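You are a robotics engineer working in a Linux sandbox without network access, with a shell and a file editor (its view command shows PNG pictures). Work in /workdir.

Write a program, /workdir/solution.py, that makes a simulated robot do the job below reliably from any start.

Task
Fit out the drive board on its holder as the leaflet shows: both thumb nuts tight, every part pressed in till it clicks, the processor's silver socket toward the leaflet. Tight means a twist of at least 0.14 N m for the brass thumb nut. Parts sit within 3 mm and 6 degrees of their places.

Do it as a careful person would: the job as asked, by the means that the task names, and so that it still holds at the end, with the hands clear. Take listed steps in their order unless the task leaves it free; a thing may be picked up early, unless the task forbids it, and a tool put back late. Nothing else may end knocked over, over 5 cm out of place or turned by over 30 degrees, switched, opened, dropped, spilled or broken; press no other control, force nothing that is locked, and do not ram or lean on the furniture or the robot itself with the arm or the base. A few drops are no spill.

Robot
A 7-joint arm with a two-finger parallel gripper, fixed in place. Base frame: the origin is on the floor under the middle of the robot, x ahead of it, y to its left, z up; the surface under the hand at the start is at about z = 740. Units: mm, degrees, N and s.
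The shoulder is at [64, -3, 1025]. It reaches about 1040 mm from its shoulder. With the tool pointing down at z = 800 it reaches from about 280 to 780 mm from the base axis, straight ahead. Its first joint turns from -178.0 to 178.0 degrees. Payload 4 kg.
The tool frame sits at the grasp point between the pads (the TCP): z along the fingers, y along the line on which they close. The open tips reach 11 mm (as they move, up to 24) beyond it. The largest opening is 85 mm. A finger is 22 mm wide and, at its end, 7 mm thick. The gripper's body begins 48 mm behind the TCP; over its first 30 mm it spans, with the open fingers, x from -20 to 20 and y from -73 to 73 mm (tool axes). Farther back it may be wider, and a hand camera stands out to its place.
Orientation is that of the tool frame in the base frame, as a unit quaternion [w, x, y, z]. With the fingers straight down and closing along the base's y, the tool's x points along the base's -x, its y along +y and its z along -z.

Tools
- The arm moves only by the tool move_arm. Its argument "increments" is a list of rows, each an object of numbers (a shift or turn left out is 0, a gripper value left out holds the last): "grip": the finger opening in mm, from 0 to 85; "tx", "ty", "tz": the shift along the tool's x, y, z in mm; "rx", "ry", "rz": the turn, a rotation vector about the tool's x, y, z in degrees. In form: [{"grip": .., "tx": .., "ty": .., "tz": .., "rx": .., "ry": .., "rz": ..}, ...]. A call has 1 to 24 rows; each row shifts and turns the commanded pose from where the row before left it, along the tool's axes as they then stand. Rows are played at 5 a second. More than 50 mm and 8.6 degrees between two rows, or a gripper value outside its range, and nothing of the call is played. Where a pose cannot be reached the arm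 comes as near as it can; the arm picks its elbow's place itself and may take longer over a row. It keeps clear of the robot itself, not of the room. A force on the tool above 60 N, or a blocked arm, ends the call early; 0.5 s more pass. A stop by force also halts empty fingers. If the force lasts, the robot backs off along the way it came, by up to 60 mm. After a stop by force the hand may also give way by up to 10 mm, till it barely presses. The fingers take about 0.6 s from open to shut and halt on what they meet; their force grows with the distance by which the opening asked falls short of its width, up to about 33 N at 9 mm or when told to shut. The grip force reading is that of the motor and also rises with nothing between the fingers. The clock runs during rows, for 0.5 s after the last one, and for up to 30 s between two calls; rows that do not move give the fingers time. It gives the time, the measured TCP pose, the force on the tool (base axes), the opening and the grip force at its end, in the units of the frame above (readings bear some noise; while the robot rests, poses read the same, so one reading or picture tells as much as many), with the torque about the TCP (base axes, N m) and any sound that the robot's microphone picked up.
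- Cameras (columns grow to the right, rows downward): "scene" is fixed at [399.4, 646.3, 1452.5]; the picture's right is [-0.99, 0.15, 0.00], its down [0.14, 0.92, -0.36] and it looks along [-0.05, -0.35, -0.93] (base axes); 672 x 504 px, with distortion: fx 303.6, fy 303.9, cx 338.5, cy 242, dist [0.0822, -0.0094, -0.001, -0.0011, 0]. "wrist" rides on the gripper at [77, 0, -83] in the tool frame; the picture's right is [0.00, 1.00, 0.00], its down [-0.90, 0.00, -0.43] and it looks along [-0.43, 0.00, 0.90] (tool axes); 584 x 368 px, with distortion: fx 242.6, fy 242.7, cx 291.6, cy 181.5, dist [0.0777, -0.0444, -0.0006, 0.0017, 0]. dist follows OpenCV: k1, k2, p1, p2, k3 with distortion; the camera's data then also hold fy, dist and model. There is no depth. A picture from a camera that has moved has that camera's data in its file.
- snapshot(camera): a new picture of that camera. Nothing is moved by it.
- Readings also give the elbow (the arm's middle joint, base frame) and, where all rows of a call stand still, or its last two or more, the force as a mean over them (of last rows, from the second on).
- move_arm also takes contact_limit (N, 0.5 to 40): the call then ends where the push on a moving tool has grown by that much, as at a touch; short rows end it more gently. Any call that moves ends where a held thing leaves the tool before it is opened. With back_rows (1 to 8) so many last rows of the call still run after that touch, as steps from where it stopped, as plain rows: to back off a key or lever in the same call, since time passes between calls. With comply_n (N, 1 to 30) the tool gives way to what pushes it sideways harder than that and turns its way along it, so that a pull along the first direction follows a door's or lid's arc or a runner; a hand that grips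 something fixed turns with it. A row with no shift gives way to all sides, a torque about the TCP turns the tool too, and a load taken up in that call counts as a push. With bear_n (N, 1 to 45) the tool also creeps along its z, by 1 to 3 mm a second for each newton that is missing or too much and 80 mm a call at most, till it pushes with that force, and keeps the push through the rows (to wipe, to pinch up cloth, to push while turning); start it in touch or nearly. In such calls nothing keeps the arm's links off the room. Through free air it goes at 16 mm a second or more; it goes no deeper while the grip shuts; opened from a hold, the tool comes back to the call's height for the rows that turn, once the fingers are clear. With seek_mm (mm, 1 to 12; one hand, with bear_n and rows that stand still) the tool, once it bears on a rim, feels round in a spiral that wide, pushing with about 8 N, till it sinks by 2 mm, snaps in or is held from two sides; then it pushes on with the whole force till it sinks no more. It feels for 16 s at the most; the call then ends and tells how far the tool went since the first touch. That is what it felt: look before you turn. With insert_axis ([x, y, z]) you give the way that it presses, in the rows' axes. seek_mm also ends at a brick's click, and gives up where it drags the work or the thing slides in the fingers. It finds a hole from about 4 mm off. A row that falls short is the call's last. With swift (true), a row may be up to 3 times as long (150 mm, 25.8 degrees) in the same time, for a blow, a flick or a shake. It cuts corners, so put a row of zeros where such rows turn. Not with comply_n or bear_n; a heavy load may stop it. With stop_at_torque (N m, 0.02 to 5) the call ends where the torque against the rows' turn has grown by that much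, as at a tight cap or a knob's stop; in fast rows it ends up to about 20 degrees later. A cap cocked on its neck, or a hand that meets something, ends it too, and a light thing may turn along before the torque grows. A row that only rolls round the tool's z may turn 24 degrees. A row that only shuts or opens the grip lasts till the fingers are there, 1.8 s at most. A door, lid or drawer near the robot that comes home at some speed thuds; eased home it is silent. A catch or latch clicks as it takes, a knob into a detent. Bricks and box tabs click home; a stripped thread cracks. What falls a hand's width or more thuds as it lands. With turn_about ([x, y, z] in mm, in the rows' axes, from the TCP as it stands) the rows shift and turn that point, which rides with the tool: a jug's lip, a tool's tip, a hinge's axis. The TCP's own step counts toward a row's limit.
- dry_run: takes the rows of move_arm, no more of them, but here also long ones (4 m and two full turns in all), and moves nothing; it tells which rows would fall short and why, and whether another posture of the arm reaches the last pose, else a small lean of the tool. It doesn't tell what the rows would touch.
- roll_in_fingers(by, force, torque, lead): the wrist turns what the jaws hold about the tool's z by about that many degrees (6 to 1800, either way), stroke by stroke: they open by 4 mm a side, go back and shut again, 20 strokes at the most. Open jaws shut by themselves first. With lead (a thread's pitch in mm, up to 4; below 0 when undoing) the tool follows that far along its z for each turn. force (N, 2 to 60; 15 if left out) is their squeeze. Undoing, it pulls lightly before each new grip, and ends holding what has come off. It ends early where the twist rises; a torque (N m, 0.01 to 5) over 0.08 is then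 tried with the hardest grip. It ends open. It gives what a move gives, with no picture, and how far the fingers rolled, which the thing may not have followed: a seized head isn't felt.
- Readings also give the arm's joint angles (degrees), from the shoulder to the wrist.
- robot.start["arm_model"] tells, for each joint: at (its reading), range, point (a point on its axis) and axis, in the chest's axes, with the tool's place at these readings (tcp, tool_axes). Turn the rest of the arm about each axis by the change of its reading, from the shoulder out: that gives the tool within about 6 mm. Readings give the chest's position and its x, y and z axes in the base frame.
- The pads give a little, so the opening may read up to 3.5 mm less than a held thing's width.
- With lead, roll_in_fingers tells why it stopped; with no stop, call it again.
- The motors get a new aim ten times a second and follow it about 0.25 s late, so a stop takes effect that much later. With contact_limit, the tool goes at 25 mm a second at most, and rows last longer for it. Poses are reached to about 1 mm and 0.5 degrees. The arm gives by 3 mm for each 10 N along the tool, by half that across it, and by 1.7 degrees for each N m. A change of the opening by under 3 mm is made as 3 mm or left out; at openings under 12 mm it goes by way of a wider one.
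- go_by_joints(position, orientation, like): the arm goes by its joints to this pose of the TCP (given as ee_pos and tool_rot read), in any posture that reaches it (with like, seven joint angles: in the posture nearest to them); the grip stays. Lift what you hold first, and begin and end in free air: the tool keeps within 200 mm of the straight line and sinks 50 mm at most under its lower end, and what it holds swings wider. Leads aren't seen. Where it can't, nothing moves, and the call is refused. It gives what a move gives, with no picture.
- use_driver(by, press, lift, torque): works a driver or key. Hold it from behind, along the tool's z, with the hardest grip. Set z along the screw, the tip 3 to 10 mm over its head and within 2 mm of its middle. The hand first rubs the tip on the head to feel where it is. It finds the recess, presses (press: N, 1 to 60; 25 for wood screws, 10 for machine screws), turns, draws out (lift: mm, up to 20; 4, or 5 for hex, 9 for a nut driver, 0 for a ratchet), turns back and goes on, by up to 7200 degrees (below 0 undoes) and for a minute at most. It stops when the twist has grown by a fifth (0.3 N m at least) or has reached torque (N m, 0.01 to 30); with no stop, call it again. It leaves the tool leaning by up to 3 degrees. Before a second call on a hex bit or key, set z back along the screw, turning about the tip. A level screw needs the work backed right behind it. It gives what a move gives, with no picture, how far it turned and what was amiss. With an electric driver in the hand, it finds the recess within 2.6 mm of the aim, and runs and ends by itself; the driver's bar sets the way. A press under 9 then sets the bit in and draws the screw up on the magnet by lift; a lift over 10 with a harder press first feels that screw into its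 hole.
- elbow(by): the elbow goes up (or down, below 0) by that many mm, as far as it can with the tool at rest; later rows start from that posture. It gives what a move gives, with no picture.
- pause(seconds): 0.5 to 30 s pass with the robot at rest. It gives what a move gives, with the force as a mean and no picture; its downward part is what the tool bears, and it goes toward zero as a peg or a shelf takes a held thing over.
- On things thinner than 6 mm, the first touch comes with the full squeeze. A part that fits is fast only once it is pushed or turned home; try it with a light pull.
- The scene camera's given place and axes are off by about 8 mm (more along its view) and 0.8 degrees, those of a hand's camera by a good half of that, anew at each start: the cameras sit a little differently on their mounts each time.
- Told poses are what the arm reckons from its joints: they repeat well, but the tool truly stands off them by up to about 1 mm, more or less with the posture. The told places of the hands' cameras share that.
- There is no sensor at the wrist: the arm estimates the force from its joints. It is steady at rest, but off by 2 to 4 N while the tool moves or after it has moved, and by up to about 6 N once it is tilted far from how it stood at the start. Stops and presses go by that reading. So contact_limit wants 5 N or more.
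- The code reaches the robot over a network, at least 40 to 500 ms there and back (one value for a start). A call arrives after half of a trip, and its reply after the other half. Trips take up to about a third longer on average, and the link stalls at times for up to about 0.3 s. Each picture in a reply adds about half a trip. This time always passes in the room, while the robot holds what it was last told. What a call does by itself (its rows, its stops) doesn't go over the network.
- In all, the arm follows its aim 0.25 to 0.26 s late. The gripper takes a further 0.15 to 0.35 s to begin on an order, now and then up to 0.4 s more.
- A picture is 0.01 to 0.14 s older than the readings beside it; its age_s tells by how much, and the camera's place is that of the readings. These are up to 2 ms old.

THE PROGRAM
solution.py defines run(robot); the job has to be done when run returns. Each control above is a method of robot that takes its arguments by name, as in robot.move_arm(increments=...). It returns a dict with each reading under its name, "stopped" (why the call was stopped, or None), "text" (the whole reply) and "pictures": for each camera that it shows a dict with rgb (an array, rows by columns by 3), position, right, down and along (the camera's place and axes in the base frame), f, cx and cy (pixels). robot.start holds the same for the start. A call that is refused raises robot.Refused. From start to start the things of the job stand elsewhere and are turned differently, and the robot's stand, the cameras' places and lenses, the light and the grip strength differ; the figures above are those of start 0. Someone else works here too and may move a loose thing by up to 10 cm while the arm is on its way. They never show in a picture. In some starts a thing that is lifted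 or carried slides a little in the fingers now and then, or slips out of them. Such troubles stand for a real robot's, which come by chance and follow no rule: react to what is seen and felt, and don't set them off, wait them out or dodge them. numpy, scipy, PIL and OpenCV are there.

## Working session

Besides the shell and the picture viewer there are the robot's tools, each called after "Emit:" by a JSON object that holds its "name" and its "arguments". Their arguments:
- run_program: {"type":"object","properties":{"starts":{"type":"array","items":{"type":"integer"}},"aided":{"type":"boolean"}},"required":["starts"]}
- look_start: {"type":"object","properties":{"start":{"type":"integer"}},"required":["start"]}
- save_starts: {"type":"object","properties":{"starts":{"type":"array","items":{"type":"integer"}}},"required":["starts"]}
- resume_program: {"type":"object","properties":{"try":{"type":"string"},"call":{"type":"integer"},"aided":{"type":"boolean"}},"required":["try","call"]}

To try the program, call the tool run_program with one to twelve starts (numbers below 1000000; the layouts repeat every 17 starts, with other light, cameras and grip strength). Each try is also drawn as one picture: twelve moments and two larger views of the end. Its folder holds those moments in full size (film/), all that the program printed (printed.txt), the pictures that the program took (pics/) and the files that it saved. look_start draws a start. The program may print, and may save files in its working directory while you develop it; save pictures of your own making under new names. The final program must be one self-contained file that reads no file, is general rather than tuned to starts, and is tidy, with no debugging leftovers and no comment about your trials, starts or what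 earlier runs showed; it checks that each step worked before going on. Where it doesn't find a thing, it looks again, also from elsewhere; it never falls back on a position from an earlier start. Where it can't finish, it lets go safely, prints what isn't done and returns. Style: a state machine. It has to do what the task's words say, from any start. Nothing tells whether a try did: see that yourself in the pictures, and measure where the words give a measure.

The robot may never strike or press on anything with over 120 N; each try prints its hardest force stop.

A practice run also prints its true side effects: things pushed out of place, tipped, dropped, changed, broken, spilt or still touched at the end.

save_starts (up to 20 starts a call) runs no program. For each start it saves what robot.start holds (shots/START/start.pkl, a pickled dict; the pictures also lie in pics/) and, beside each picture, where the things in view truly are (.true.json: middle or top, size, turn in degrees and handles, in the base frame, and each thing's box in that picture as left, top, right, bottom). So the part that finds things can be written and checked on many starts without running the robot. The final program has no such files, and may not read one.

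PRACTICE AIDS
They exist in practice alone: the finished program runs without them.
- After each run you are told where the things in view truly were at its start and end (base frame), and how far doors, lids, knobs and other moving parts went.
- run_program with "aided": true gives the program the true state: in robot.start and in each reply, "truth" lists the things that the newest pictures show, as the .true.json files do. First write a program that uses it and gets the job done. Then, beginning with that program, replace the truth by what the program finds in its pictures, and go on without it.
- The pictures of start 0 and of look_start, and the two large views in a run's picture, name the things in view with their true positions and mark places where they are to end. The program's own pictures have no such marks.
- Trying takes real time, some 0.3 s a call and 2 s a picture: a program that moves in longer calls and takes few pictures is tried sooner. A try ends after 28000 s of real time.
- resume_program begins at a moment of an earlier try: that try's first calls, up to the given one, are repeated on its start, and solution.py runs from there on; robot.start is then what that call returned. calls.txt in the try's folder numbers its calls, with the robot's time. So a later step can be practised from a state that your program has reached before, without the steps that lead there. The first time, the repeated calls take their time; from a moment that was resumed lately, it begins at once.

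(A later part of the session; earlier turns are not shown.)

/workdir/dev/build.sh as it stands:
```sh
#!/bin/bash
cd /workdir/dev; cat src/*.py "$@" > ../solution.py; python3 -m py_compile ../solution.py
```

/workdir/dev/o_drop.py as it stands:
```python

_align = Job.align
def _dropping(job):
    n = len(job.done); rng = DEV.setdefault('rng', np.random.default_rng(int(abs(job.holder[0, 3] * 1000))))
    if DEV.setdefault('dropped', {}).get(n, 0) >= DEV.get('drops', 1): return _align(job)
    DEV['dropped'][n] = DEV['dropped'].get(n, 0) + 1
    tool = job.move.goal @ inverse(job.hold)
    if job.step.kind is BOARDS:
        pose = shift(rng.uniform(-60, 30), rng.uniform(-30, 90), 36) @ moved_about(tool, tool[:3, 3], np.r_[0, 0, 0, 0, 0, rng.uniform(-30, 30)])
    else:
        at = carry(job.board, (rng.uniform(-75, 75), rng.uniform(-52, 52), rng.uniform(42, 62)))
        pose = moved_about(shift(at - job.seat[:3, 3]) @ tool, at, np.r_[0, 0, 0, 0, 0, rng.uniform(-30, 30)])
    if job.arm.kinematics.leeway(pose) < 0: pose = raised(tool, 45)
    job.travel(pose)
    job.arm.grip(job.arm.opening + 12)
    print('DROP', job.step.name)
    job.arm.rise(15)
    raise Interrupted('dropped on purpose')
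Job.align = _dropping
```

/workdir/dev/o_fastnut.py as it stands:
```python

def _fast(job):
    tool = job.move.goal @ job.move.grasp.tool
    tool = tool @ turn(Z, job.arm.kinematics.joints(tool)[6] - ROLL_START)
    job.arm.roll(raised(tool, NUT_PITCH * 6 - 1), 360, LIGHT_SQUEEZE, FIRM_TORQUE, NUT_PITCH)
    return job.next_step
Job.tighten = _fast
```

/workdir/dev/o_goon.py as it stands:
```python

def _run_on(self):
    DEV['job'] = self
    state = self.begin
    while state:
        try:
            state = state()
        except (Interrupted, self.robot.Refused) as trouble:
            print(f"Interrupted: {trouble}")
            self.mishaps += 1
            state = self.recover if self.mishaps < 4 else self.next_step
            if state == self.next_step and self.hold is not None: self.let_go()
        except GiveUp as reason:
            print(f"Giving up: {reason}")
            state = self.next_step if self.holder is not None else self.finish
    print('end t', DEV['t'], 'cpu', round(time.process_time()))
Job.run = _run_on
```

```bash
cd /workdir/dev; cat src/10* src/40* src/53* src/55* 
```

```text
import contextlib
import functools
import itertools
from collections import namedtuple

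import cv2
import numpy as np
from scipy.spatial.transform import Rotation

# ---------------------------------------------------------------------------
# Geometry. Poses are 4 x 4 matrices; lengths are in mm and angles in degrees.
# ---------------------------------------------------------------------------

X, Y, Z = np.eye(3)


def shift(*xyz):
    pose = np.eye(4)
    pose[:3, 3] = np.hstack(xyz)
    return pose


def turn(axis, degrees=1.0):
    pose = np.eye(4)
    pose[:3, :3] = cv2.Rodrigues(np.radians(degrees) * np.asarray(axis, float))[0]
    return pose


def inverse(pose):
    back = np.eye(4)
    back[:3, :3] = pose[:3, :3].T
    back[:3, 3] = -pose[:3, :3].T @ pose[:3, 3]
    return back


def carry(pose, points):
    return np.asarray(points, float) @ pose[:3, :3].T + pose[:3, 3]


def placed(pose, position):
    """The orientation of pose at another position."""
    moved = pose.copy()
    moved[:3, 3] = position
    return moved


def raised(pose, height):
    return shift(0, 0, height) @ pose


def rotation_vector(pose):
    return Rotation.from_matrix(pose[:3, :3]).as_rotvec(degrees=True)


def nudge(six):
    """The pose for a shift and a rotation vector."""
    return shift(six[:3]) @ turn(six[3:])


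def difference(a, b):
    """Shift and rotation vector that lead from pose a to pose b, in a's axes."""
    step = inverse(a) @ b
    return np.r_[step[:3, 3], rotation_vector(step)]


def wrap(degrees):
    return (degrees + 180.0) % 360.0 - 180.0


def bearing(vector):
    return np.degrees(np.arctan2(vector[1], vector[0]))


def apart(a, b):
    """The level distance between two points."""
    return norm(a[:2] - b[:2])


def angle_between(a, b):
    return np.degrees(np.arccos(np.clip(a @ b, -1, 1)))


def lattice(x, y, z, step):
    """Points that fill the box between these limits."""
    axes = [np.linspace(low, high, int(np.ceil((high - low) / step)) + 1) for low, high in (x, y, z)]
    return np.stack(np.meshgrid(*axes), -1).reshape(-1, 3)


def toward(degrees):
    return turn(Z, degrees)[:3, 0]


def norm(vector):
    return float(np.linalg.norm(vector))


def unit(vector):
    return np.asarray(vector, float) / norm(vector)


# ---------------------------------------------------------------------------
# The arm
# ---------------------------------------------------------------------------

class Kinematics:
    """The arm with its elbow up and its third joint at zero."""

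    def __init__(self, start):
        model = start["arm_model"]
        points = np.array(model["point"], float)
        self.shoulder = np.array([*points[0, :2], points[1, 2]]) + start["chest position"]
        self.upper, self.fore = norm(points[3] - points[1]), norm(points[5] - points[3])
        self.hand = norm(model["tcp"] - points[5])
        self.reach = self.upper + self.fore - 6

    def wrist(self, pose):
        return pose[:3, 3] - self.hand * pose[:3, 2] - self.shoulder

    def joints(self, pose):
        """Swing, lean, third joint, elbow, twist, bend and roll for a tool pose."""
        wrist = self.wrist(pose)
        span = min(norm(wrist), self.reach)
        elbow = np.arccos(max(-1, (span ** 2 - self.upper ** 2 - self.fore ** 2) / (2 * self.upper * self.fore)))
        lean = np.arctan2(np.hypot(*wrist[:2]), wrist[2]) - np.arctan2(self.fore * np.sin(elbow),
                                                                       self.upper + self.fore * np.cos(elbow))
        swing, lean, elbow = bearing(wrist), np.degrees(lean), np.degrees(elbow)
        rest = (turn(Z, swing) @ turn(Y, lean + elbow)).T @ pose @ turn(Z, 180)
        twist, bend = -bearing(rest[:2, 2]), angle_between(rest[:3, 2], Z)
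        return np.array([swing, lean, 0.0, elbow, twist, bend, -bearing([-rest[2, 0], rest[2, 1]])])

    def leeway(self, pose):
        """How far a pose stays from the nearest limit of comfortable reach, in degrees or mm; below 0 beyond it."""
        wrist = self.wrist(pose)
        swing, _, _, _, twist, bend, roll = self.joints(pose)
        return min(norm(wrist) - 255, self.reach - norm(wrist), norm(wrist[:2]) - 150, 120 - abs(swing),
                   bend - 12, 112 - bend, 135 - abs(twist), 160 - abs(roll))

    def drawn_in(self, pose, distance=0.0):
        """The pose moved toward the robot by a distance, and farther if it is out of reach."""
        wrist = self.wrist(pose)
        excess = norm(wrist[:2]) - np.sqrt(self.reach ** 2 - wrist[2] ** 2)
        return shift(-max(distance, excess) * unit(wrist[:2]), 0) @ pose

    def pose(self, joints):
        swing, lean, _, elbow, twist, bend, roll = joints
        return (shift(self.shoulder) @ turn(Z, swing) @ turn(Y, lean) @ shift(0, 0, self.upper) @ turn(Y, elbow)
                @ shift(0, 0, self.fore) @ turn(Z, -twist) @ turn(Y, bend) @ turn(Z, 180 - roll) @ shift(0, 0, self.hand))

    def sweep(self, start, end):
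        """Tool poses along the even change of the joints from one pose to another."""
        start, end = self.joints(start), self.joints(end)
        return [self.pose(joints) for joints in np.linspace(start, end, int(np.abs(end - start).max() / 6) + 2)]


def downward(position, heading, lean=0.0):
    """Fingers down with the camera toward heading; a positive lean tips the fingertips away from the camera's side."""
    return shift(position) @ turn(Z, heading) @ turn(X, 180) @ turn(Y, -lean)


def lean_of(tool):
    return np.degrees(np.arctan2(-tool[2, 0], -tool[2, 2]))


def tip_reach(opening):
    """How far the fingertips reach beyond the TCP."""
    return np.sqrt(57.5 ** 2 - (opening / 2 - 5.5) ** 2) - 34


PAD = 11.0
# A finger's sections: from and to how far behind the tip, thickness and half width.
FINGER = ((0, 8, 7, PAD), (8, 20, 12, PAD), (20, 37, 17, PAD), (37, 60, 32, 20))


@functools.cache
def hand_points(width, opening):
    """Points of the hand, in the tool's frame, with fingers that are about to close from an opening to a width."""
    tip = tip_reach(width)
    finger = np.vstack([lattice((-half, half), (opening / 2, opening / 2 + thick), (tip - far, tip - near), half / 2)
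                        for near, far, thick, half in FINGER])
    wrist = [45 * toward(angle) - Z * back for angle in range(0, 360, 20) for back in range(70, 380, 18)]
    return np.vstack([finger, finger * (1, -1, 1), lattice((-20, 20), (-73, 73), (-78, -48), 14), wrist,
                      lattice((45, 88), (-26, 26), (-110, -78), 14)])


JOINT_STIFFNESS = 750e3
# A level wiggle of unit size, as shifts and turns.
SWAYS = [np.sin(2 * np.pi * row / np.array([9, 6.5, 1, 1, 1, 4.6])) * (1, 0.8, 0, 0, 0, 0.5) for row in range(1, 19)]


class Interrupted(Exception):
    """A move ended early, or a check on it failed."""


class Arm:
    """The robot's controls, with the commanded pose (aim), the last readings and a count of the clicks heard."""

    def __init__(self, robot):
        self.robot = robot
        self.kinematics = Kinematics(robot.start)
        self.offset, self.samples, self.clicks = np.zeros(3), 0, 0
        self.take(robot.start)
        self.aim = self.pose

    def take(self, reply):
        w, *xyz = reply["tool_rot"]
        self.pose = shift(reply["ee_pos"] + self.offset)
        self.pose[:3, :3] = Rotation.from_quat([*xyz, w]).as_matrix()
        self.opening, self.force, self.elbow = reply["gripper_width"], np.array(reply["force"]), np.array(reply["elbow"])
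        self.joints = np.array(reply["joint angles"])
        self.clicks += any(sound in str(reply.get("heard")) for sound in ("snap", "click"))
        return reply

    def seen_at(self, pose):
        """Takes the camera's steadier word for the present pose, and keeps the readings in step with it."""
        self.samples = min(self.samples + 1, 8)
        change = (pose[:3, 3] - self.pose[:3, 3]) / self.samples
        self.offset, self.aim, self.pose = self.offset + change, shift(change) @ self.aim, pose

    def check(self, reply):
        if self.take(reply)["stopped"] or "out of reach" in reply.get("text", ""):
            self.aim = self.pose
            raise Interrupted(reply["stopped"] or "a pose is out of reach")

    def play(self, rows, **options):
        for first in range(0, len(rows), 24):
            self.check(self.robot.move_arm(increments=rows[first:first + 24], **options))

    def follow(self, poses, step=45.0, opening=None, **options):
        """Moves through the poses along straight lines. A pose that is given twice is a short halt."""
        rows = []
        for pose in poses:
            gap = difference(self.aim, pose)
            count = int(max(norm(gap[:3]) / step, norm(gap[3:]) / 8.0)) + 1
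            start = self.aim
            for share in np.arange(1, count + 1) / count:
                here = start @ nudge(gap * share)
                rows.append(dict(zip(("tx", "ty", "tz", "rx", "ry", "rz"), difference(self.aim, here).round(4).tolist())))
                self.aim = here
        if opening is not None:
            rows[0]["grip"] = float(opening)
        self.play(rows, **options)

    def arrived(self):
        """Whether the tool is where it was sent. Keeps the aim in step with the readings."""
        error = difference(self.aim, self.pose)
        near = norm(error[:3]) < 3 and norm(error[3:]) < 2
        self.aim = self.aim @ nudge(error * (0.25 if near else 1))
        return near

    def move(self, pose, **options):
        self.follow([pose], **options)

    def rise(self, height, **options):
        self.move(raised(self.aim, height), **options)

    def grip(self, opening):
        self.play([{"grip": float(opening)}])

    def settle(self, pose, tolerance=0.3, twist=0.4, tries=4, **options):
        """Moves to a pose and works the joints' sticking out of the error."""
        self.move(pose, **options)
        for _ in range(tries):
            error = difference(self.pose, pose)
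            if norm((pose[:3, 3] - self.pose[:3, 3]) * (1, 1, 0.4)) < tolerance and norm(error[3:]) < twist:
                break
            self.move(self.aim @ nudge(0.7 * error))

    def lower(self, pose, force):
        """Moves to a pose, or as far as the first touch of that force."""
        with contextlib.suppress(Interrupted):
            self.move(pose, contact_limit=force)

    def bear(self, pose, force, wiggle=0.0, pivot=None):
        """Pushes straight down with about that force on what holds the tool in this pose, with a wiggle about a pivot.

        The shoulder and the elbow give upward and outward under the push, so the aim lies downward and inward."""
        levers = [pose[:3, 3] - joint for joint in (self.kinematics.shoulder, self.elbow)]
        give = sum(np.r_[-0.75 * lever[2] * lever[:2], lever[:2] @ lever[:2]] for lever in levers) / JOINT_STIFFNESS
        aim = shift(-force * give) @ pose
        self.follow([aim] + [moved_about(aim, pivot, wiggle * sway) for sway in SWAYS if wiggle] + [aim], step=3.5)

    @property
    def contorted(self):
        """Whether the arm has got into another posture than the one that is planned with."""
        return np.abs(self.joints - self.kinematics.joints(self.pose))[:4].max() > 45

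    def by_joints(self, pose):
        *xyz, w = Rotation.from_matrix(pose[:3, :3]).as_quat().tolist()
        self.check(self.robot.go_by_joints(position=(pose[:3, 3] - self.offset).tolist(), orientation=[w, *xyz],
                                           like=self.kinematics.joints(pose).tolist()))
        self.aim = pose

    def spin_to(self, pose):
        """Turns about the tool's z to the heading of a pose, the way round that the last joint allows."""
        rough = self.joints[6] - self.kinematics.joints(pose)[6]
        angle = rough + wrap(difference(self.aim, pose)[5] - rough)
        self.follow([self.aim @ turn(Z, angle * share) for share in (1 / 3, 2 / 3, 1)])

    def roll(self, pose, degrees, squeeze, torque, pitch):
        """Turns what stands between the fingers in this pose; returns whether that torque was reached."""
        self.spin_to(pose)
        self.settle(pose, 0.4)
        reply = self.take(self.robot.roll_in_fingers(by=degrees, force=squeeze, torque=torque, lead=pitch))
        self.aim = self.pose
        self.spin_to(pose)
        if self.opening < 10:
            raise Interrupted(reply["stopped"])
        return "rose to the torque" in str(reply["stopped"])


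# The tool's pose in a part's frame, the width between the pads, and how much it counts against a plan.
Grasp = namedtuple("Grasp", "tool width cost")
ACROSS_X, ACROSS_Y = (90, 270), (0, 180)
SPINS = [turn(Z, angle) for angle in range(0, 360, 15)]


def from_above(headings, width, tips, leans=(0, -7, 7, -14, 14), at=(0, 0), cost=0.0):
    """Grasps of an upright part with the fingertips reaching down to a height."""
    return [Grasp(downward((*at, tips + PAD * abs(toward(lean)[1])), heading, lean) @ shift(0, 0, -tip_reach(width)),
                  width, cost + abs(lean) / 2) for heading in headings for lean in leans]


def by_the_ends(lean):
    """A slanting pinch of the fuse as it lies flat, which leaves its blades free."""
    tips = np.array([9.3, 0, -2]) + PAD * np.array([-toward(lean)[0], 0, toward(lean)[1]])
    return Grasp(turn(Y, -90) @ downward(tips, 0, lean) @ shift(0, 0, -tip_reach(18.8)), 18.8, abs(lean - 42))


class Kind:
    """A sort of part.

    colour: the material that gives it away; turns: how often it repeats in a full turn; is_round: whether its body is;
    rests: the turns that lay it on each side it can rest on; grasps: the ways to hold it for fitting;
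    ready: its axis that points up when one of these can be taken; entry: how far over its seat it starts to go in."""

    def __init__(self, name, shape, colour, turns, rests, grasps, ready=Z, entry=None, is_round=False):
        self.name, self.shape, self.colour, self.turns, self.grasps, self.ready = name, shape, colour, turns, grasps, ready
        self.entry, self.is_round = entry or -shape.low[2], is_round
        self.twins = [turn(Z, angle) for angle in range(0, 360, 360 // turns)]
        self.rests = [self.resting(turn(rest)) for rest in rests]

    def resting(self, pose):
        """That orientation, resting on the plane z = 0 with the part's middle over the origin."""
        pose = placed(pose, np.zeros(3)) @ shift(-self.shape.middle)
        return raised(pose, -carry(pose, self.shape.corners)[:, 2].min())

    def same_side(self, pose, other):
        """Whether the part lies on the same side in both poses."""
        return any((pose @ twin)[2, :3] @ other[2, :3] > 0.95 for twin in (SPINS if self.is_round else self.twins))

    def slant(self, pose):
        """How far the part has to be tipped before it can be taken for fitting."""
        return min(angle_between((pose @ twin)[2, :3], self.ready) for twin in self.twins)


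def driver(colour):
    return Kind(colour + " driver", driver_shape(colour), colour, 2, (103 * Y, 0 * Y, 105 * X, 180 * Y),
                from_above(ACROSS_X, 10, 6))


BOARDS = Kind("board", BOARD, "board", 1, (0 * Y,),
              from_above(ACROSS_X, 16, 10, range(-45, 46, 5), (7, 0)) + from_above(ACROSS_Y, 30, 10, range(-45, 46, 5), (7, 0), 2),
              entry=13)
NUTS = Kind("thumb nut", NUT, "brass", 24, (0 * Y, 50 * Y, 90 * Y, 180 * Y), from_above([0], 21, 4, [0]), entry=11.4,
            is_round=True)
PROCESSORS = Kind("processor", PROCESSOR, "blue", 1, (0 * Y, 82 * Y, -82 * Y, 180 * Y),
                  from_above(ACROSS_X, 17.8, 0.7, (0, -7, 7)))
RED_DRIVER, PURPLE_DRIVER, WHITE_DRIVER = driver("red"), driver("purple"), driver("white")
BUZZERS = Kind("buzzer", BUZZER, "black", 2, (0 * Y, 90 * Y, 180 * Y), from_above(range(0, 360, 15), 17, 2, (0, -7, 7)),
               is_round=True)
RELAYS = Kind("relay", RELAY, "orange", 2, (90 * Y, 0 * Y, 90 * X, 180 * Y),
              from_above(ACROSS_X, 15.3, 3) + from_above(ACROSS_Y, 18.8, 3))
FUSES = Kind("fuse", FUSE, "yellow", 2, (90 * Y, 90 * X, 180 * Y), [by_the_ends(lean) for lean in (37, 42)], ready=X)
TERMINALS = Kind("terminal block", TERMINAL, "green", 2, (-90 * X, 0 * X, 90 * Y, 180 * Y),
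                 from_above(ACROSS_Y, 11.9, 3) + from_above(ACROSS_X, 20.7, 3, cost=4))
KNOBS = Kind("knob", KNOB, "black", 24, (0 * Y, 90 * Y, 180 * Y), from_above([0], 18.7, 4, [0]), entry=8.9, is_round=True)

Step = namedtuple("Step", "name kind seat")


def on_socket(name, kind, at):
    return Step(name, kind, shift(*at, SOCKETS[at][0][2][1]))


# The leaflet's steps, with each seat in the board's frame. The board's y points at the leaflet.
STEPS = (
    Step("board", BOARDS, np.eye(4)),
    Step("first thumb nut", NUTS, shift(-76, -51, 0)),
    Step("second thumb nut", NUTS, shift(76, 51, 0)),
    on_socket("processor", PROCESSORS, (-66, 2)),
    on_socket("red driver", RED_DRIVER, (-44, 38)),
    on_socket("purple driver", PURPLE_DRIVER, (-4, 38)),
    on_socket("white driver", WHITE_DRIVER, (36, 38)),
    on_socket("buzzer", BUZZERS, (-30, 0)),
    on_socket("relay", RELAYS, (42, -1)),
    on_socket("fuse", FUSES, (72, -1)),
    on_socket("first terminal block", TERMINALS, (-32, -44)),
    on_socket("second terminal block", TERMINALS, (4, -44)),
    Step("knob", KNOBS, shift(42, -42, 7.4)),
)
RIVALS = list(dict.fromkeys(step.kind for step in STEPS[1:]))


# ---------------------------------------------------------------------------
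# The wrist camera
# ---------------------------------------------------------------------------

TOLD_MOUNT = shift(76.8, 0, -83.3) @ turn(Y, -25.5) @ turn(Z, 90)


class Optics:
    """What is known of the wrist camera: its lens, its place on the hand and its blur."""

    def __init__(self, picture):
        self.lens, self.mount, self.blur = Lens(picture), TOLD_MOUNT, 0.7


class View:
    """A wrist picture, scaled so that the table is white, and the pose of the hand that took it."""

    def __init__(self, picture, optics):
        camera = shift(picture["position"])
        axes = np.array([picture["right"], picture["down"], picture["along"]], float).T
        camera[:3, :3] = Rotation.from_matrix(axes).as_matrix()
        self.hand, self.optics, self.lens = camera @ inverse(TOLD_MOUNT), optics, optics.lens
        image = picture["rgb"].astype(np.float32)
        samples = image[:FREE_ROWS:3, ::3].reshape(-1, 3)
        light = samples.mean(1)
        plain = (light > 0.6 * np.percentile(light, 95)) & (np.ptp(samples, axis=1) < 0.3 * light)
        self.image = image / np.median(samples[plain] if plain.any() else samples, axis=0)
        self.ratio, self.busy = self.against_table()

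    @property
    def camera(self):
        return self.hand @ self.optics.mount

    def sight(self, bodies=()):
        return Sight(self.image, self.lens, inverse(self.camera), self.optics.blur, bodies)

    def pixels(self, points):
        return self.lens.project(carry(inverse(self.camera), points))

    def shows(self, point, margin=0):
        column, row = self.pixels(point)
        return margin < column < self.lens.width - margin and margin < row < FREE_ROWS - margin

    def points(self, pixels, height):
        """Where the rays through these pixels meet the level plane at that height."""
        rays, origin = self.lens.rays(pixels) @ self.camera[:3, :3].T, self.camera[:3, 3]
        return origin + rays * (height - origin[2]) / np.minimum(rays[:, 2:], -0.05)

    def silhouette(self, bodies):
        """The pixels that these bodies cover."""
        mask = np.zeros(self.image.shape[:2], np.uint8)
        for shape, pose in bodies:
            for corners in np.split(carry(inverse(self.camera) @ pose, shape.corners), shape.first[1:]):
                ends = np.linspace(corners, np.roll(corners, 1, axis=0), 6).reshape(-1, 3)
                if (ends[:, 2] > 20).any():
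                    outline = self.lens.project(ends[ends[:, 2] > 20]).clip(-3e3, 3e3)
                    cv2.fillConvexPoly(mask, cv2.convexHull(np.round(outline).astype(np.int32)), 1)
        return mask > 0

    def against_table(self):
        """The picture over the bare table's local colour, and the pixels that show something else."""
        image = cv2.GaussianBlur(self.image, (0, 0), 0.7)
        small = cv2.resize(image, None, fx=0.25, fy=0.25, interpolation=cv2.INTER_AREA)
        bare = (colourfulness(small) < 0.08) & (abs(small.mean(2) - 0.95) < 0.25)
        table = cv2.resize(fill_in(small, bare, 4), image.shape[1::-1], interpolation=cv2.INTER_LINEAR)
        ratio = image / np.maximum(table, 0.3)
        light = ratio.mean(2)
        edges = cv2.morphologyEx(light, cv2.MORPH_GRADIENT, np.ones((3, 3))) > 0.16
        edged = cv2.erode(cv2.dilate(edges.astype(np.uint8), np.ones((5, 5))), np.ones((7, 7))) > 0
        return ratio, edged | (colourfulness(ratio) > 0.16) | (light < 0.62) | (light > 1.17)


def colourfulness(image):
    return np.ptp(image, axis=-1) / (image.mean(-1) + 0.15)
```

```bash
cd /workdir/dev; ./build.sh h1.py o_goon.py o_drop.py o_fastnut.py && wc ../solution.py; cat src/66* src/67* src/70*
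```

```text
  2397  14480 122268 ../solution.py
# ---------------------------------------------------------------------------
# Recognising a part on the table
# ---------------------------------------------------------------------------

FLAT = np.eye(6)[[0, 1, 5]]
Match = namedtuple("Match", "flaw kind pose")


def on_end(pose):
    return abs(pose[2, 2]) > 0.99


def freedom_on_table(kind, pose):
    return FLAT[:2] if kind.is_round and on_end(pose) else FLAT


def surroundings(sight, shape, spot, radius, fine):
    cube = np.array(list(itertools.product((-radius, radius), (-radius, radius), (0, 20))))
    return Patch(sight, shape, shift(spot), 3, fine, cube)


def polish(views, bodies, kind, pose):
    """Fits a part that rests on the table to the views."""
    patches = [Patch(view.sight(bodies), kind.shape, pose, 11) for view in views]
    patches = [patch for patch in patches if patch.usable]
    return refine(patches, pose, freedom_on_table(kind, pose), (4, 3, 2.5, 2, 1.5, 1.5))[0] if patches else pose


def judge(views, bodies, spot, entries):
    """Matches for (kind, pose) entries, the best first.

    The flaw is the share of the thing's colours left unexplained, plus the share of its detail outside the outline."""
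    flaws, away = np.zeros(len(entries)), shift(spot + 2000 * X)
    for view in views:
        patches = [surroundings(view.sight(bodies), kind.shape, spot, 27, 3) for kind, _ in entries]
        first = patches[0]
        if not first.usable:
            return []
        first.compare(away, 0)
        covered = first.window.cut(view.silhouette([(kind.shape, pose) for kind, pose in entries]))
        busy = first.window.cut(view.busy) & first.open
        background = fill_in(first.image, first.open & ~grown(busy, 1.5), 2.5)
        _, labels = cv2.connectedComponents((covered | busy).astype(np.uint8))
        region = grown(np.isin(labels, labels[covered]), 2.5) & grown(covered, 10)
        grey = first.image.mean(2)
        detail = np.clip(abs(cv2.GaussianBlur(grey, (0, 0), 0.7) - cv2.GaussianBlur(grey, (0, 0), 1.8)) - 0.012, 0, 0.03)
        detail *= region & ~grown(~first.open, 2)

        def misfit(patch, pose):
            patch.background = background
            patch.compare(pose)
            return np.log1p(patch.errors[region.ravel()]).sum()

        bare = misfit(first, away) + 1
        for index, (patch, (_, pose)) in enumerate(zip(patches, entries)):
            flaws[index] += misfit(patch, pose) / bare + detail[~grown(patch.cover > 0.3, 3)].sum() / (detail.sum() + 0.1)
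    return sorted((Match(flaw / len(views), *entry) for flaw, entry in zip(flaws, entries)), key=lambda match: match.flaw)


def likely_poses(view, bodies, kind, spot, rests, count):
    """The poses of a part of that kind, lying near the spot on one of these sides, that suit the picture best."""
    sight = view.sight(bodies)
    soft = sight._replace(image=cv2.GaussianBlur(sight.image, (0, 0), 1.4), blur=np.hypot(sight.blur, 1.4))
    patch = surroundings(soft, kind.shape, spot, norm(kind.shape.high - kind.shape.low) / 2 + 3, 2)
    if not patch.usable:
        return []
    patch.background = fill_in(patch.window.cut(sight.image), ~grown(patch.window.cut(view.busy), 2), 4)
    found = []
    for rest in rests:
        span = 360 if not on_end(rest) else 1 if kind.is_round else 360 // kind.turns
        trials = []
        for yaw in range(0, span, 30):
            pose = shift(spot) @ turn(Z, yaw) @ rest
            pose, _ = refine([patch], pose, freedom_on_table(kind, pose), (None,) * 4)
            trials.append((patch.compare(pose), pose))
        distinct = []
        for _, pose in sorted(trials, key=lambda trial: trial[0]):
            if len(distinct) < count and all(norm(difference(pose, other)[3:]) > 25 for other in distinct):
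                distinct.append(pose)
        found += [(kind, polish([view], bodies, kind, pose)) for pose in distinct]
    return found


def recognise(view, bodies, spot, kind, rivals, expected=None, handled=False):
    """Matches for what lies at a spot, the best first: a part of that kind on any side, or a rival on its usual side.

    A part that has not been handled yet is unlikely to lie on another side."""
    entries = (likely_poses(view, bodies, kind, spot, kind.rests[:2], 3) + likely_poses(view, bodies, kind, spot, kind.rests[2:], 1)
               + [entry for rival in rivals for entry in likely_poses(view, bodies, rival, spot, rival.rests[:1], 1)])
    if expected is not None:
        entries.append((kind, polish([view], bodies, kind, expected)))
    matches = judge([view], bodies, spot, entries) if entries else []
    return sorted(matches, key=lambda match: match.flaw * (1 if lies_as_usual(match) else 1.15 if handled else 1.6))


def lies_as_usual(match):
    return match.kind.slant(match.pose) < 5 or match.kind.same_side(match.pose, match.kind.rests[0])


def fingers_at(opening):
    tip = tip_reach(opening)
    return Shape([box("finger", 2 * PAD, (side * opening / 2, side * (opening / 2 + 6.5)), (tip - 37.5, tip)) for side in (-1, 1)])


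def held_pose(view, shape, hold, opening):
    """Fits a held part's pose in the tool's frame, for a slide and a tilt between the pads."""
    sight = Sight(1.7 * view.image, view.lens, inverse(view.optics.mount), view.optics.blur, [(fingers_at(opening), np.eye(4))])
    return refine([Patch(sight, shape, hold, 16)], hold, np.eye(6)[[0, 1, 4]], (8, 6, 5, 4, 3, 2, 1.5, 1.5), (2, 30, 0.5))[0]


def turn_of_pins(view, hold, opening):
    """The turn of a held buzzer about its axis, from the dark lines of its pins, and how well these match (up to 1)."""
    optics, yaws = view.optics, np.arange(0, 180, 2)
    eye = inverse(optics.mount)
    pose = eye @ held_pose(view, BUZZER, hold, opening)
    window = Window(optics.lens, optics.lens.project(carry(pose, BUZZER.corners)), 6, optics.blur)

    def cover(bodies, materials):
        names = [name for shape, _ in bodies for name in shape.materials]
        return window.coverage(bodies, *drawing_order(bodies))[..., 1:] @ np.isin(names, materials).astype(np.float32)

    pins = [cover([(THIN_PINNED_BUZZER, pose @ turn(Z, yaw))], ["steel"]) for yaw in yaws]
    solid = cover([(BUZZER, pose), (fingers_at(opening), eye)], ["black", "gold", "finger"])
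    free = (~grown(solid > 0.5, 1.5)).astype(np.float32)
    zone = grown(np.max(pins, axis=0) > 0.05, 1) & (free > 0)

    def lines(image):
        level = cv2.GaussianBlur(image * free, (0, 1), 2.5) / (cv2.GaussianBlur(free, (0, 1), 2.5) + 1e-6)
        return unit((image - level)[zone])

    dark = -window.cut(view.image).mean(2)
    templates = np.array([lines(drawn) for drawn in pins])
    matches = np.max([templates @ lines(cv2.warpAffine(dark, np.float32([[1, 0, across], [0, 1, along]]), dark.shape[::-1],
                                                       flags=cv2.INTER_CUBIC, borderMode=cv2.BORDER_REPLICATE))
                      - 0.05 * across ** 2 for across in np.linspace(-1, 1, 9) for along in (-1, -0.5, 0, 0.5, 1)], axis=0)
    return yaws[matches.argmax()], matches.max()


# ---------------------------------------------------------------------------
# Finding a part that has fallen on the board, from pictures taken before and after
# ---------------------------------------------------------------------------

class Overlay(Patch):
    """A patch whose background is an earlier picture. The known bodies show in that already, so they only hide the shape."""

    def __init__(self, sight, backdrop, shape, spot, fine):
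        cube = lattice(*[(-1, 1)] * 3, 2) * (norm(shape.high - shape.low) / 2 + 3) * (1, 1, 0.5)
        super().__init__(sight, shape, shift(spot), 2, fine, cube)
        self.background = self.window.cut(backdrop)

    def ordered(self, pose):
        order, count = super().ordered(pose)
        return [(ring, paint if paint <= len(self.shape.materials) else 0) for ring, paint in order], count


def backdrop_for(view, earlier, height):
    """An earlier picture from nearly the same place, brought into line with a view for things at that height."""
    rows, columns = np.mgrid[:view.lens.height, :view.lens.width]
    pixels = earlier.pixels(view.points(np.dstack([columns, rows]), height)).reshape(*rows.shape, 2)
    image = cv2.remap(earlier.image, pixels.astype(np.float32), None, cv2.INTER_CUBIC, borderMode=cv2.BORDER_REPLICATE)
    return image * np.median((view.image / np.maximum(image, 0.02))[:FREE_ROWS], axis=(0, 1))


def changed_spot(views, backdrops, board):
    """The point over the holder where the views differ most from their backdrops, and by how much (0 to 1)."""
    points = carry(board, lattice((-106, 106), (-78, 78), (-8, 36), 2))
    votes = []
    for view, backdrop in zip(views, backdrops):
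        change = np.linalg.norm(cv2.GaussianBlur(view.image - backdrop, (0, 0), 1), axis=2)
        change = cv2.GaussianBlur(np.clip((change - 0.05) / 0.15, 0, 1) * view.busy, (0, 0), 5)
        columns, rows = np.clip(view.pixels(points).round(), 0, (view.lens.width - 1, FREE_ROWS)).astype(int).T
        votes.append(change[rows, columns])
    votes = np.mean(votes, axis=0)
    return points[votes.argmax()], votes.max()


def stray_match(views, earlier, kind, board, solids):
    """The best match for a part that lies on the board in the views but not in the earlier ones. solids: what stands there."""
    backdrops = [backdrop_for(view, before, board[2, 3] + 4) for view, before in zip(views, earlier)]
    spot, change = changed_spot(views, backdrops, board)
    if change < 0.15:
        return None
    near = carry(inverse(board), spot)[:2]
    hiding = Shape([("black", outline, heights) for _, outline, heights in solids if heights[1] - heights[0] > 1
                    and (outline.min(0) < near + 28).all() and (outline.max(0) > near - 28).all()] or solids[:1])

    def overlays(softness, fine, bodies):
        def soft(image):
            return cv2.GaussianBlur(image, (0, 0), softness)
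        patches = [Overlay(view.sight(bodies)._replace(image=soft(view.image), blur=np.hypot(view.optics.blur, softness)),
                           soft(backdrop), kind.shape, spot, fine) for view, backdrop in zip(views, backdrops)]
        return [patch for patch in patches if patch.usable]

    def fitted(patches, poses, steps):
        bare = sum(patch.compare(shift(spot + 2000 * X)) for patch in patches)
        poses = [refine(patches, pose, np.eye(6), (None,) * steps)[0] for pose in poses]
        return sorted((Match(sum(patch.compare(pose) for patch in patches) / bare, kind, pose) for pose in poses),
                      key=lambda match: match.flaw)

    starts = [shift(spot) @ turn(Z, yaw) @ placed(rest, np.zeros(3)) @ shift(-kind.shape.middle)
              for rest in kind.rests for yaw in range(0, 360, 30)]
    rough = fitted(overlays(1.2, 2, ()), starts, 7)
    return fitted(overlays(0.3, 3, [(hiding, board)]), [match.pose for match in rough[:8]], 10)[0]


# ---------------------------------------------------------------------------
# Where the hand can go
# ---------------------------------------------------------------------------

TIGHT, LOOSE, WIDE = 1, 4, 14
SPREAD = 9.0


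def spread_for(width):
    """The opening with which the fingers go round a part."""
    return width + SPREAD


def backed(tool, distance):
    """The tool drawn back upward in the plane of its pads."""
    return shift(distance * unit(Z - tool[2, 1] * tool[:3, 1])) @ tool


class Room:
    """The heights of everything on the table, widened by several margins."""

    def __init__(self, kinematics, ground, heights):
        self.kinematics, self.ground = kinematics, ground
        self.maps = {margin: cv2.dilate(heights, np.ones((2 * margin + 1,) * 2)) for margin in (TIGHT, LOOSE, WIDE)}
        self.maps[WIDE] = np.maximum(self.maps[WIDE], TABLE + PART_HEIGHT)

    def gap(self, pose, points, margin):
        """The least height of these points of the hand over what stands below them."""
        points = carry(pose, points)
        return float((points[:, 2] - self.maps[margin][tuple(self.ground.cells(points).T)]).min())

    def strain(self, tool, width):
        """How awkward it is to take or leave a part with the tool in this pose; infinite where it can't be done."""
        if abs(tool[2, 1]) > 0.45 or not -64 < lean_of(tool) < 46:
            return np.inf
        leeway = min(self.kinematics.leeway(tool), self.kinematics.leeway(raised(tool, max(10, TABLE + 90 - tool[2, 3]))))
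        points = hand_points(width, spread_for(width))
        if leeway < 0 or self.gap(tool, points, TIGHT) < 0:
            return np.inf
        return np.clip(-0.4 * self.gap(tool, points, LOOSE), 0, 5) + max(0, 20 - leeway) / 5

    def admits(self, tool, width):
        """Whether the open fingers can come down to this pose, and close there."""
        way = [self.gap(backed(tool, back), hand_points(width, spread_for(width)), TIGHT) for back in (0, 6, 12, 24)]
        return min(*way, self.gap(tool, hand_points(width, width + 3), TIGHT)) >= 0

    def clears(self, pose, opening):
        return self.kinematics.leeway(pose) > 0 and self.gap(pose, hand_points(opening, opening), WIDE) > 4

    def lookout(self, spot, distance, opening, mount, like=None, swing=0, rise=0.3):
        """A pose from which the camera has a spot in the free part of its picture.

        It is turned like the given pose if that can be, and otherwise looks as nearly from above as may be."""
        outward = bearing(spot - self.kinematics.shoulder) + swing
        options = [(70 * scale + abs(slant) + abs(turned) / 20, scale, downward(np.zeros(3), outward + turned, slant - 9), rise)
                   for scale in (1, 1.15, 1.35, 1.7) for slant in (0, -11, 11, -21, -31) for turned in range(-135, 136, 45)]
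        if like is not None:
            options += [(scale - rise, scale, placed(like, np.zeros(3)), rise)
                        for scale in (1, 1.1, 1.25, 1.45) for rise in (0.25, 0.15, 0.08)]
        for _, scale, facing, rise in sorted(options, key=lambda option: option[0]):
            pose = shift(spot - carry(facing @ mount, unit([0, -rise, 1]) * distance * scale)) @ facing
            if self.clears(pose, opening):
                return pose
        raise Interrupted("there is no room to look at a place")

    def route(self, start, end, points):
        """Poses from start to end: straight up, across by the joints over everything, and straight down."""
        sweep = self.kinematics.sweep(start, end)
        shares = np.linspace(0, 1, len(sweep))
        best = np.inf, None
        for inward in (0, 50, 110):
            path = [self.kinematics.drawn_in(placed(pose, (*pose[:2, 3], start[2, 3] + share * (end[2, 3] - start[2, 3]))),
                                             inward * np.sin(np.pi * share)) for pose, share in zip(sweep, shares)]
            checked = [a @ nudge(difference(a, b) * share) for a, b in zip(path, path[1:]) for share in np.arange(4) / 4]
            lifts = [(pose[2, 3], 10 - self.gap(pose, points, WIDE)) for pose in checked + [end]]
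            level = max([height + lift for height, lift in lifts if lift > 0], default=TABLE)
            if level < best[0] - 25:
                best = level, [self.kinematics.drawn_in(raised(pose, max(0, level - pose[2, 3]))) for pose in path]
            if level < TABLE + 130:
                break
        path = best[1]
        return path[:1] * (2 if path[0][2, 3] > start[2, 3] + 2 else 0) + path[1:] + path[-1:] + [end]

    def free_spots(self, start, end):
        """Bare places within easy reach, those most on the way from start to end first."""
        bare = cv2.distanceTransform((self.maps[TIGHT][::4, ::4] <= TABLE).astype(np.uint8), cv2.DIST_L2, 3) * 4
        spots = [(self.ground.spot(4 * row, 4 * column), bare[row, column])
                 for row, column in np.argwhere(bare[::5, ::5] > 28) * 5]
        spots = [(apart(spot, start) + apart(spot, end) / 2 - 4 * min(free, 55), spot) for spot, free in spots
                 if 400 < apart(spot, self.kinematics.shoulder) < 700]
        picked = []
        for _, spot in sorted(spots, key=lambda entry: entry[0]):
            if all(apart(spot, other) > 45 for other in picked):
                picked.append(spot)
                yield spot


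# ---------------------------------------------------------------------------
# Planning a part's next move
# ---------------------------------------------------------------------------

# A part is taken in one pose and left in another: in its seat, or on the table where it is easier to take again.
Move = namedtuple("Move", "cost grasp part goal to_seat")


def cheapest(options):
    return min(options, key=lambda option: option[0], default=(np.inf, None))


def pinches(shape, across, along, ups, cost, lifts=(0, 5)):
    """Grasps that close and point along these axes of a part, and spare the table under it with each of ups upward.

    The less of the part's faces lies between the pads, the more a grasp costs."""
    extent = shape.corners @ across
    touched = shape.corners[(extent > extent.max() - 0.3) | (extent < extent.min() + 0.3)]
    faces = lattice(*zip(touched.min(0), touched.max(0)), 2)
    tool = shift(faces.mean(0) + across * ((extent.min() + extent.max()) / 2 - faces.mean(0) @ across))
    tool[:3, :3] = np.c_[np.cross(across, along), across, along]
    x, _, z = carry(inverse(tool), faces).T
    floors = [(shape.corners @ up).min() + min(1.8, np.ptp(shape.corners @ up) / 9) for up in ups]
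    for offset, lift in itertools.product(np.arange(-9, 9.1, 1.5), lifts):
        corners = carry(tool, [(offset - PAD, 0, 0), (offset + PAD, 0, 0)])
        depth = min(10, *[((corners @ up).min() - floor - lift) / -(up @ along) for up, floor in zip(ups, floors)])
        overlap = np.mean((abs(x - offset) < PAD) & (z < depth))
        if overlap > 0.12:
            yield Grasp(tool @ shift(offset, 0, depth - tip_reach(np.ptp(extent))), round(np.ptp(extent), 1),
                        cost + 14 * (1 - np.sqrt(overlap)) + abs(offset) / 8 + lift / 5)


def level_axes(pose):
    """The part's axes that lie about level, made quite level, with how much closing along each counts against a plan."""
    up = pose[2, :3]
    return [(side * unit(axis - up * (axis @ up)), cost) for axis, cost in ((X, 0), (Y, 0), (Z, 8)) for side in (1, -1)
            if abs(axis @ up) < 0.3]


def shifting_grasps(kind, pose):
    """(grasp, rest) pairs that carry a part as it lies. One that is hemmed in may have to be taken askew."""
    up, rest = pose[2, :3], kind.resting(pose)
    axes = level_axes(pose)
    axes += [(carry(turn(up, angle), axes[0][0]), 14 + abs(wrap(4 * angle)) / 30) for angle in range(0, 360, 15) if angle % 90]
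    for (across, cost), lean in itertools.product(axes, (0, -10, 10, -20, 20, -30, 30, -40, 40)):
        for grasp in pinches(kind.shape, across, carry(turn(across, -lean), -up), [up], cost + abs(lean) / 4):
            yield grasp, rest


def showing_grasps(kind, pose):
    """Those of the shifting grasps that show the part's pins to the camera."""
    return [(grasp, rest) for grasp, rest in shifting_grasps(kind, pose) if shows_pins(grasp)]


def shows_pins(grasp):
    return 25 < lean_of(grasp.tool) < 45


def tipping_grasps(kind, pose):
    """(grasp, rest) pairs that tip a part about the closing axis onto a side from which it is nearer to being fitted."""
    up = pose[2, :3]
    rests = {tuple(np.round((rest @ twin)[2, :3], 2) + 0): kind.resting(rest @ twin)
             for rest in kind.rests for twin in kind.twins if kind.slant(rest) < kind.slant(pose) - 30}
    for rest, (across, cost) in itertools.product(rests.values(), level_axes(pose)):
        angle = np.degrees(np.arctan2(np.cross(up, rest[2, :3]) @ across, up @ rest[2, :3]))
        if abs(rest[2, :3] @ across) < 0.05 and abs(angle) < 108:
            camera_low = min(44, abs(angle) / 2)
            lean = camera_low if angle < 0 else camera_low - angle
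            grasps = pinches(kind.shape, across, carry(turn(across, -lean), -up), [up, rest[2, :3]], cost + kind.slant(rest) / 5)
            yield from [(grasp, rest) for grasp in sorted(grasps, key=lambda grasp: grasp.cost)[:1]]


def stray_grasps(kind, pose):
    """Grasps of a part that lies at any slant among other things. The closing line may be more level than the part's axis."""
    up = pose[2, :3]
    axes = [(Z, 8), (-Z, 8)] + [(toward(angle), 14 * (angle % 90 > 0 and not kind.is_round)) for angle in range(0, 360, 15)]
    for axis, cost in axes:
        slope = 90 - angle_between(axis, up)
        for tilt in {0, 5 * round(np.clip(slope, -25, 25) / 5)} if abs(slope) < 45 else ():
            across = carry(turn(unit(np.cross(axis, up)), tilt - slope), axis)
            for lean in (0, -15, 15, -30, 30, -45):
                along = carry(turn(across, -lean), unit(across * (across @ up) - up))
                yield from pinches(kind.shape, across, along, [up], cost + abs(slope - tilt) / 2 + abs(tilt) / 8 + abs(lean) / 6,
                                   (0, 3, 6, 9, 12))


class Planner:
    """Finds the move that brings a part nearest to its seat."""

    def __init__(self, room, kind, seat, board):
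        self.room, self.kind, self.seat, self.fits = room, kind, seat, []
        for grasp in kind.grasps:
            cost, goal = cheapest((room.strain(raised(seat @ twin @ grasp.tool, 3.5), grasp.width)
                                   + (seat @ twin @ grasp.tool)[:3, 0] @ (seat - board)[:3, 3] / 25, seat @ twin)
                                  for twin in kind.twins)
            if cost < np.inf:
                self.fits.append((grasp._replace(cost=grasp.cost + cost), goal))

    def taking(self, pose, grasp, any_turn=False):
        """The cost of a grasp, and the one of the part's equivalent poses that it is best taken in."""
        turns = SPINS if any_turn else self.kind.twins
        twins = [pose @ twin for twin in turns if on_end(pose) or not self.kind.is_round] or [pose]
        return cheapest((grasp.cost + self.room.strain(twin @ grasp.tool, grasp.width), twin) for twin in twins)

    def next_move(self, pose, turn_known=True):
        move = cheapest(Move(cost, grasp, part, goal, True) for grasp, goal in self.fits if turn_known
                        for cost, part in [self.taking(pose, grasp)])
        if move[0] == np.inf and self.kind is not BOARDS:
            ways = tipping_grasps if turn_known or self.kind.slant(pose) > 10 else showing_grasps
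            picks = self.picks(pose, ways) or self.picks(pose, shifting_grasps)
            move = cheapest(move for pick in picks for move in self.by_the_table(*pick, self.following(pick[3])))
        return move if move[0] < np.inf else None

    def retrieval(self, pose):
        """The move that takes a stray part off the board and leaves it on the table."""
        grasps = (grasp for grasp in sorted(stray_grasps(self.kind, pose), key=lambda grasp: grasp.cost)
                  if self.room.strain(pose @ grasp.tool, grasp.width) < np.inf and self.room.admits(pose @ grasp.tool, grasp.width))
        picks = [(grasp.cost + self.room.strain(pose @ grasp.tool, grasp.width), grasp) for grasp in itertools.islice(grasps, 40)]
        moves = (move for cost, grasp in sorted(picks, key=lambda pick: pick[0])
                 for move in self.by_the_table(cost, grasp, pose, raised(self.kind.resting(pose), 1), None))
        return next(moves, None)

    def picks(self, pose, ways):
        """The few best of these ways to take the part."""
        picks = {}
        for grasp, rest in sorted(ways(self.kind, pose), key=lambda way: way[0].cost):
            key = tuple(np.round(grasp.tool[:3, :3].ravel(), 2) + 0)
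            if key not in picks and len(picks) < 5:
                cost, part = self.taking(pose, grasp, self.kind.is_round)
                if cost < np.inf:
                    picks[key] = cost, grasp, part, rest
        return list(picks.values())

    def following(self, rest):
        """The best grasps for the move after the one that leaves the part on that side."""
        grasps = [grasp for grasp, _ in (self.fits if self.kind.slant(rest) < 10 else tipping_grasps(self.kind, rest))]
        return sorted(grasps, key=lambda grasp: grasp.cost)[:6 if self.kind.is_round else 20]

    def by_the_table(self, cost, grasp, part, rest, following):
        """Moves that leave the part on a bare spot, in a pose that allows one of the following grasps if these are given."""
        moves, joints = [], self.room.kinematics.joints
        for spot in self.room.free_spots(part[:3, 3], self.seat[:3, 3]):
            goals = [shift(spot) @ turn(Z, yaw) @ rest for yaw in range(0, 360, 12)]
            goals = [(self.room.strain(goal @ grasp.tool, grasp.width), goal) for goal in goals]
            total, goal = cheapest((strain + norm(joints(goal @ grasp.tool) - joints(part @ grasp.tool)) / 40
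                                    + (0 if following is None else cheapest(self.taking(goal, then) for then in following)[0]), goal)
                                   for strain, goal in goals if strain < np.inf)
            if total < np.inf:
                moves.append(Move(cost + total + len(moves) / 2, grasp, part, goal, False))
            if len(moves) == 4:
                break
        return moves
```

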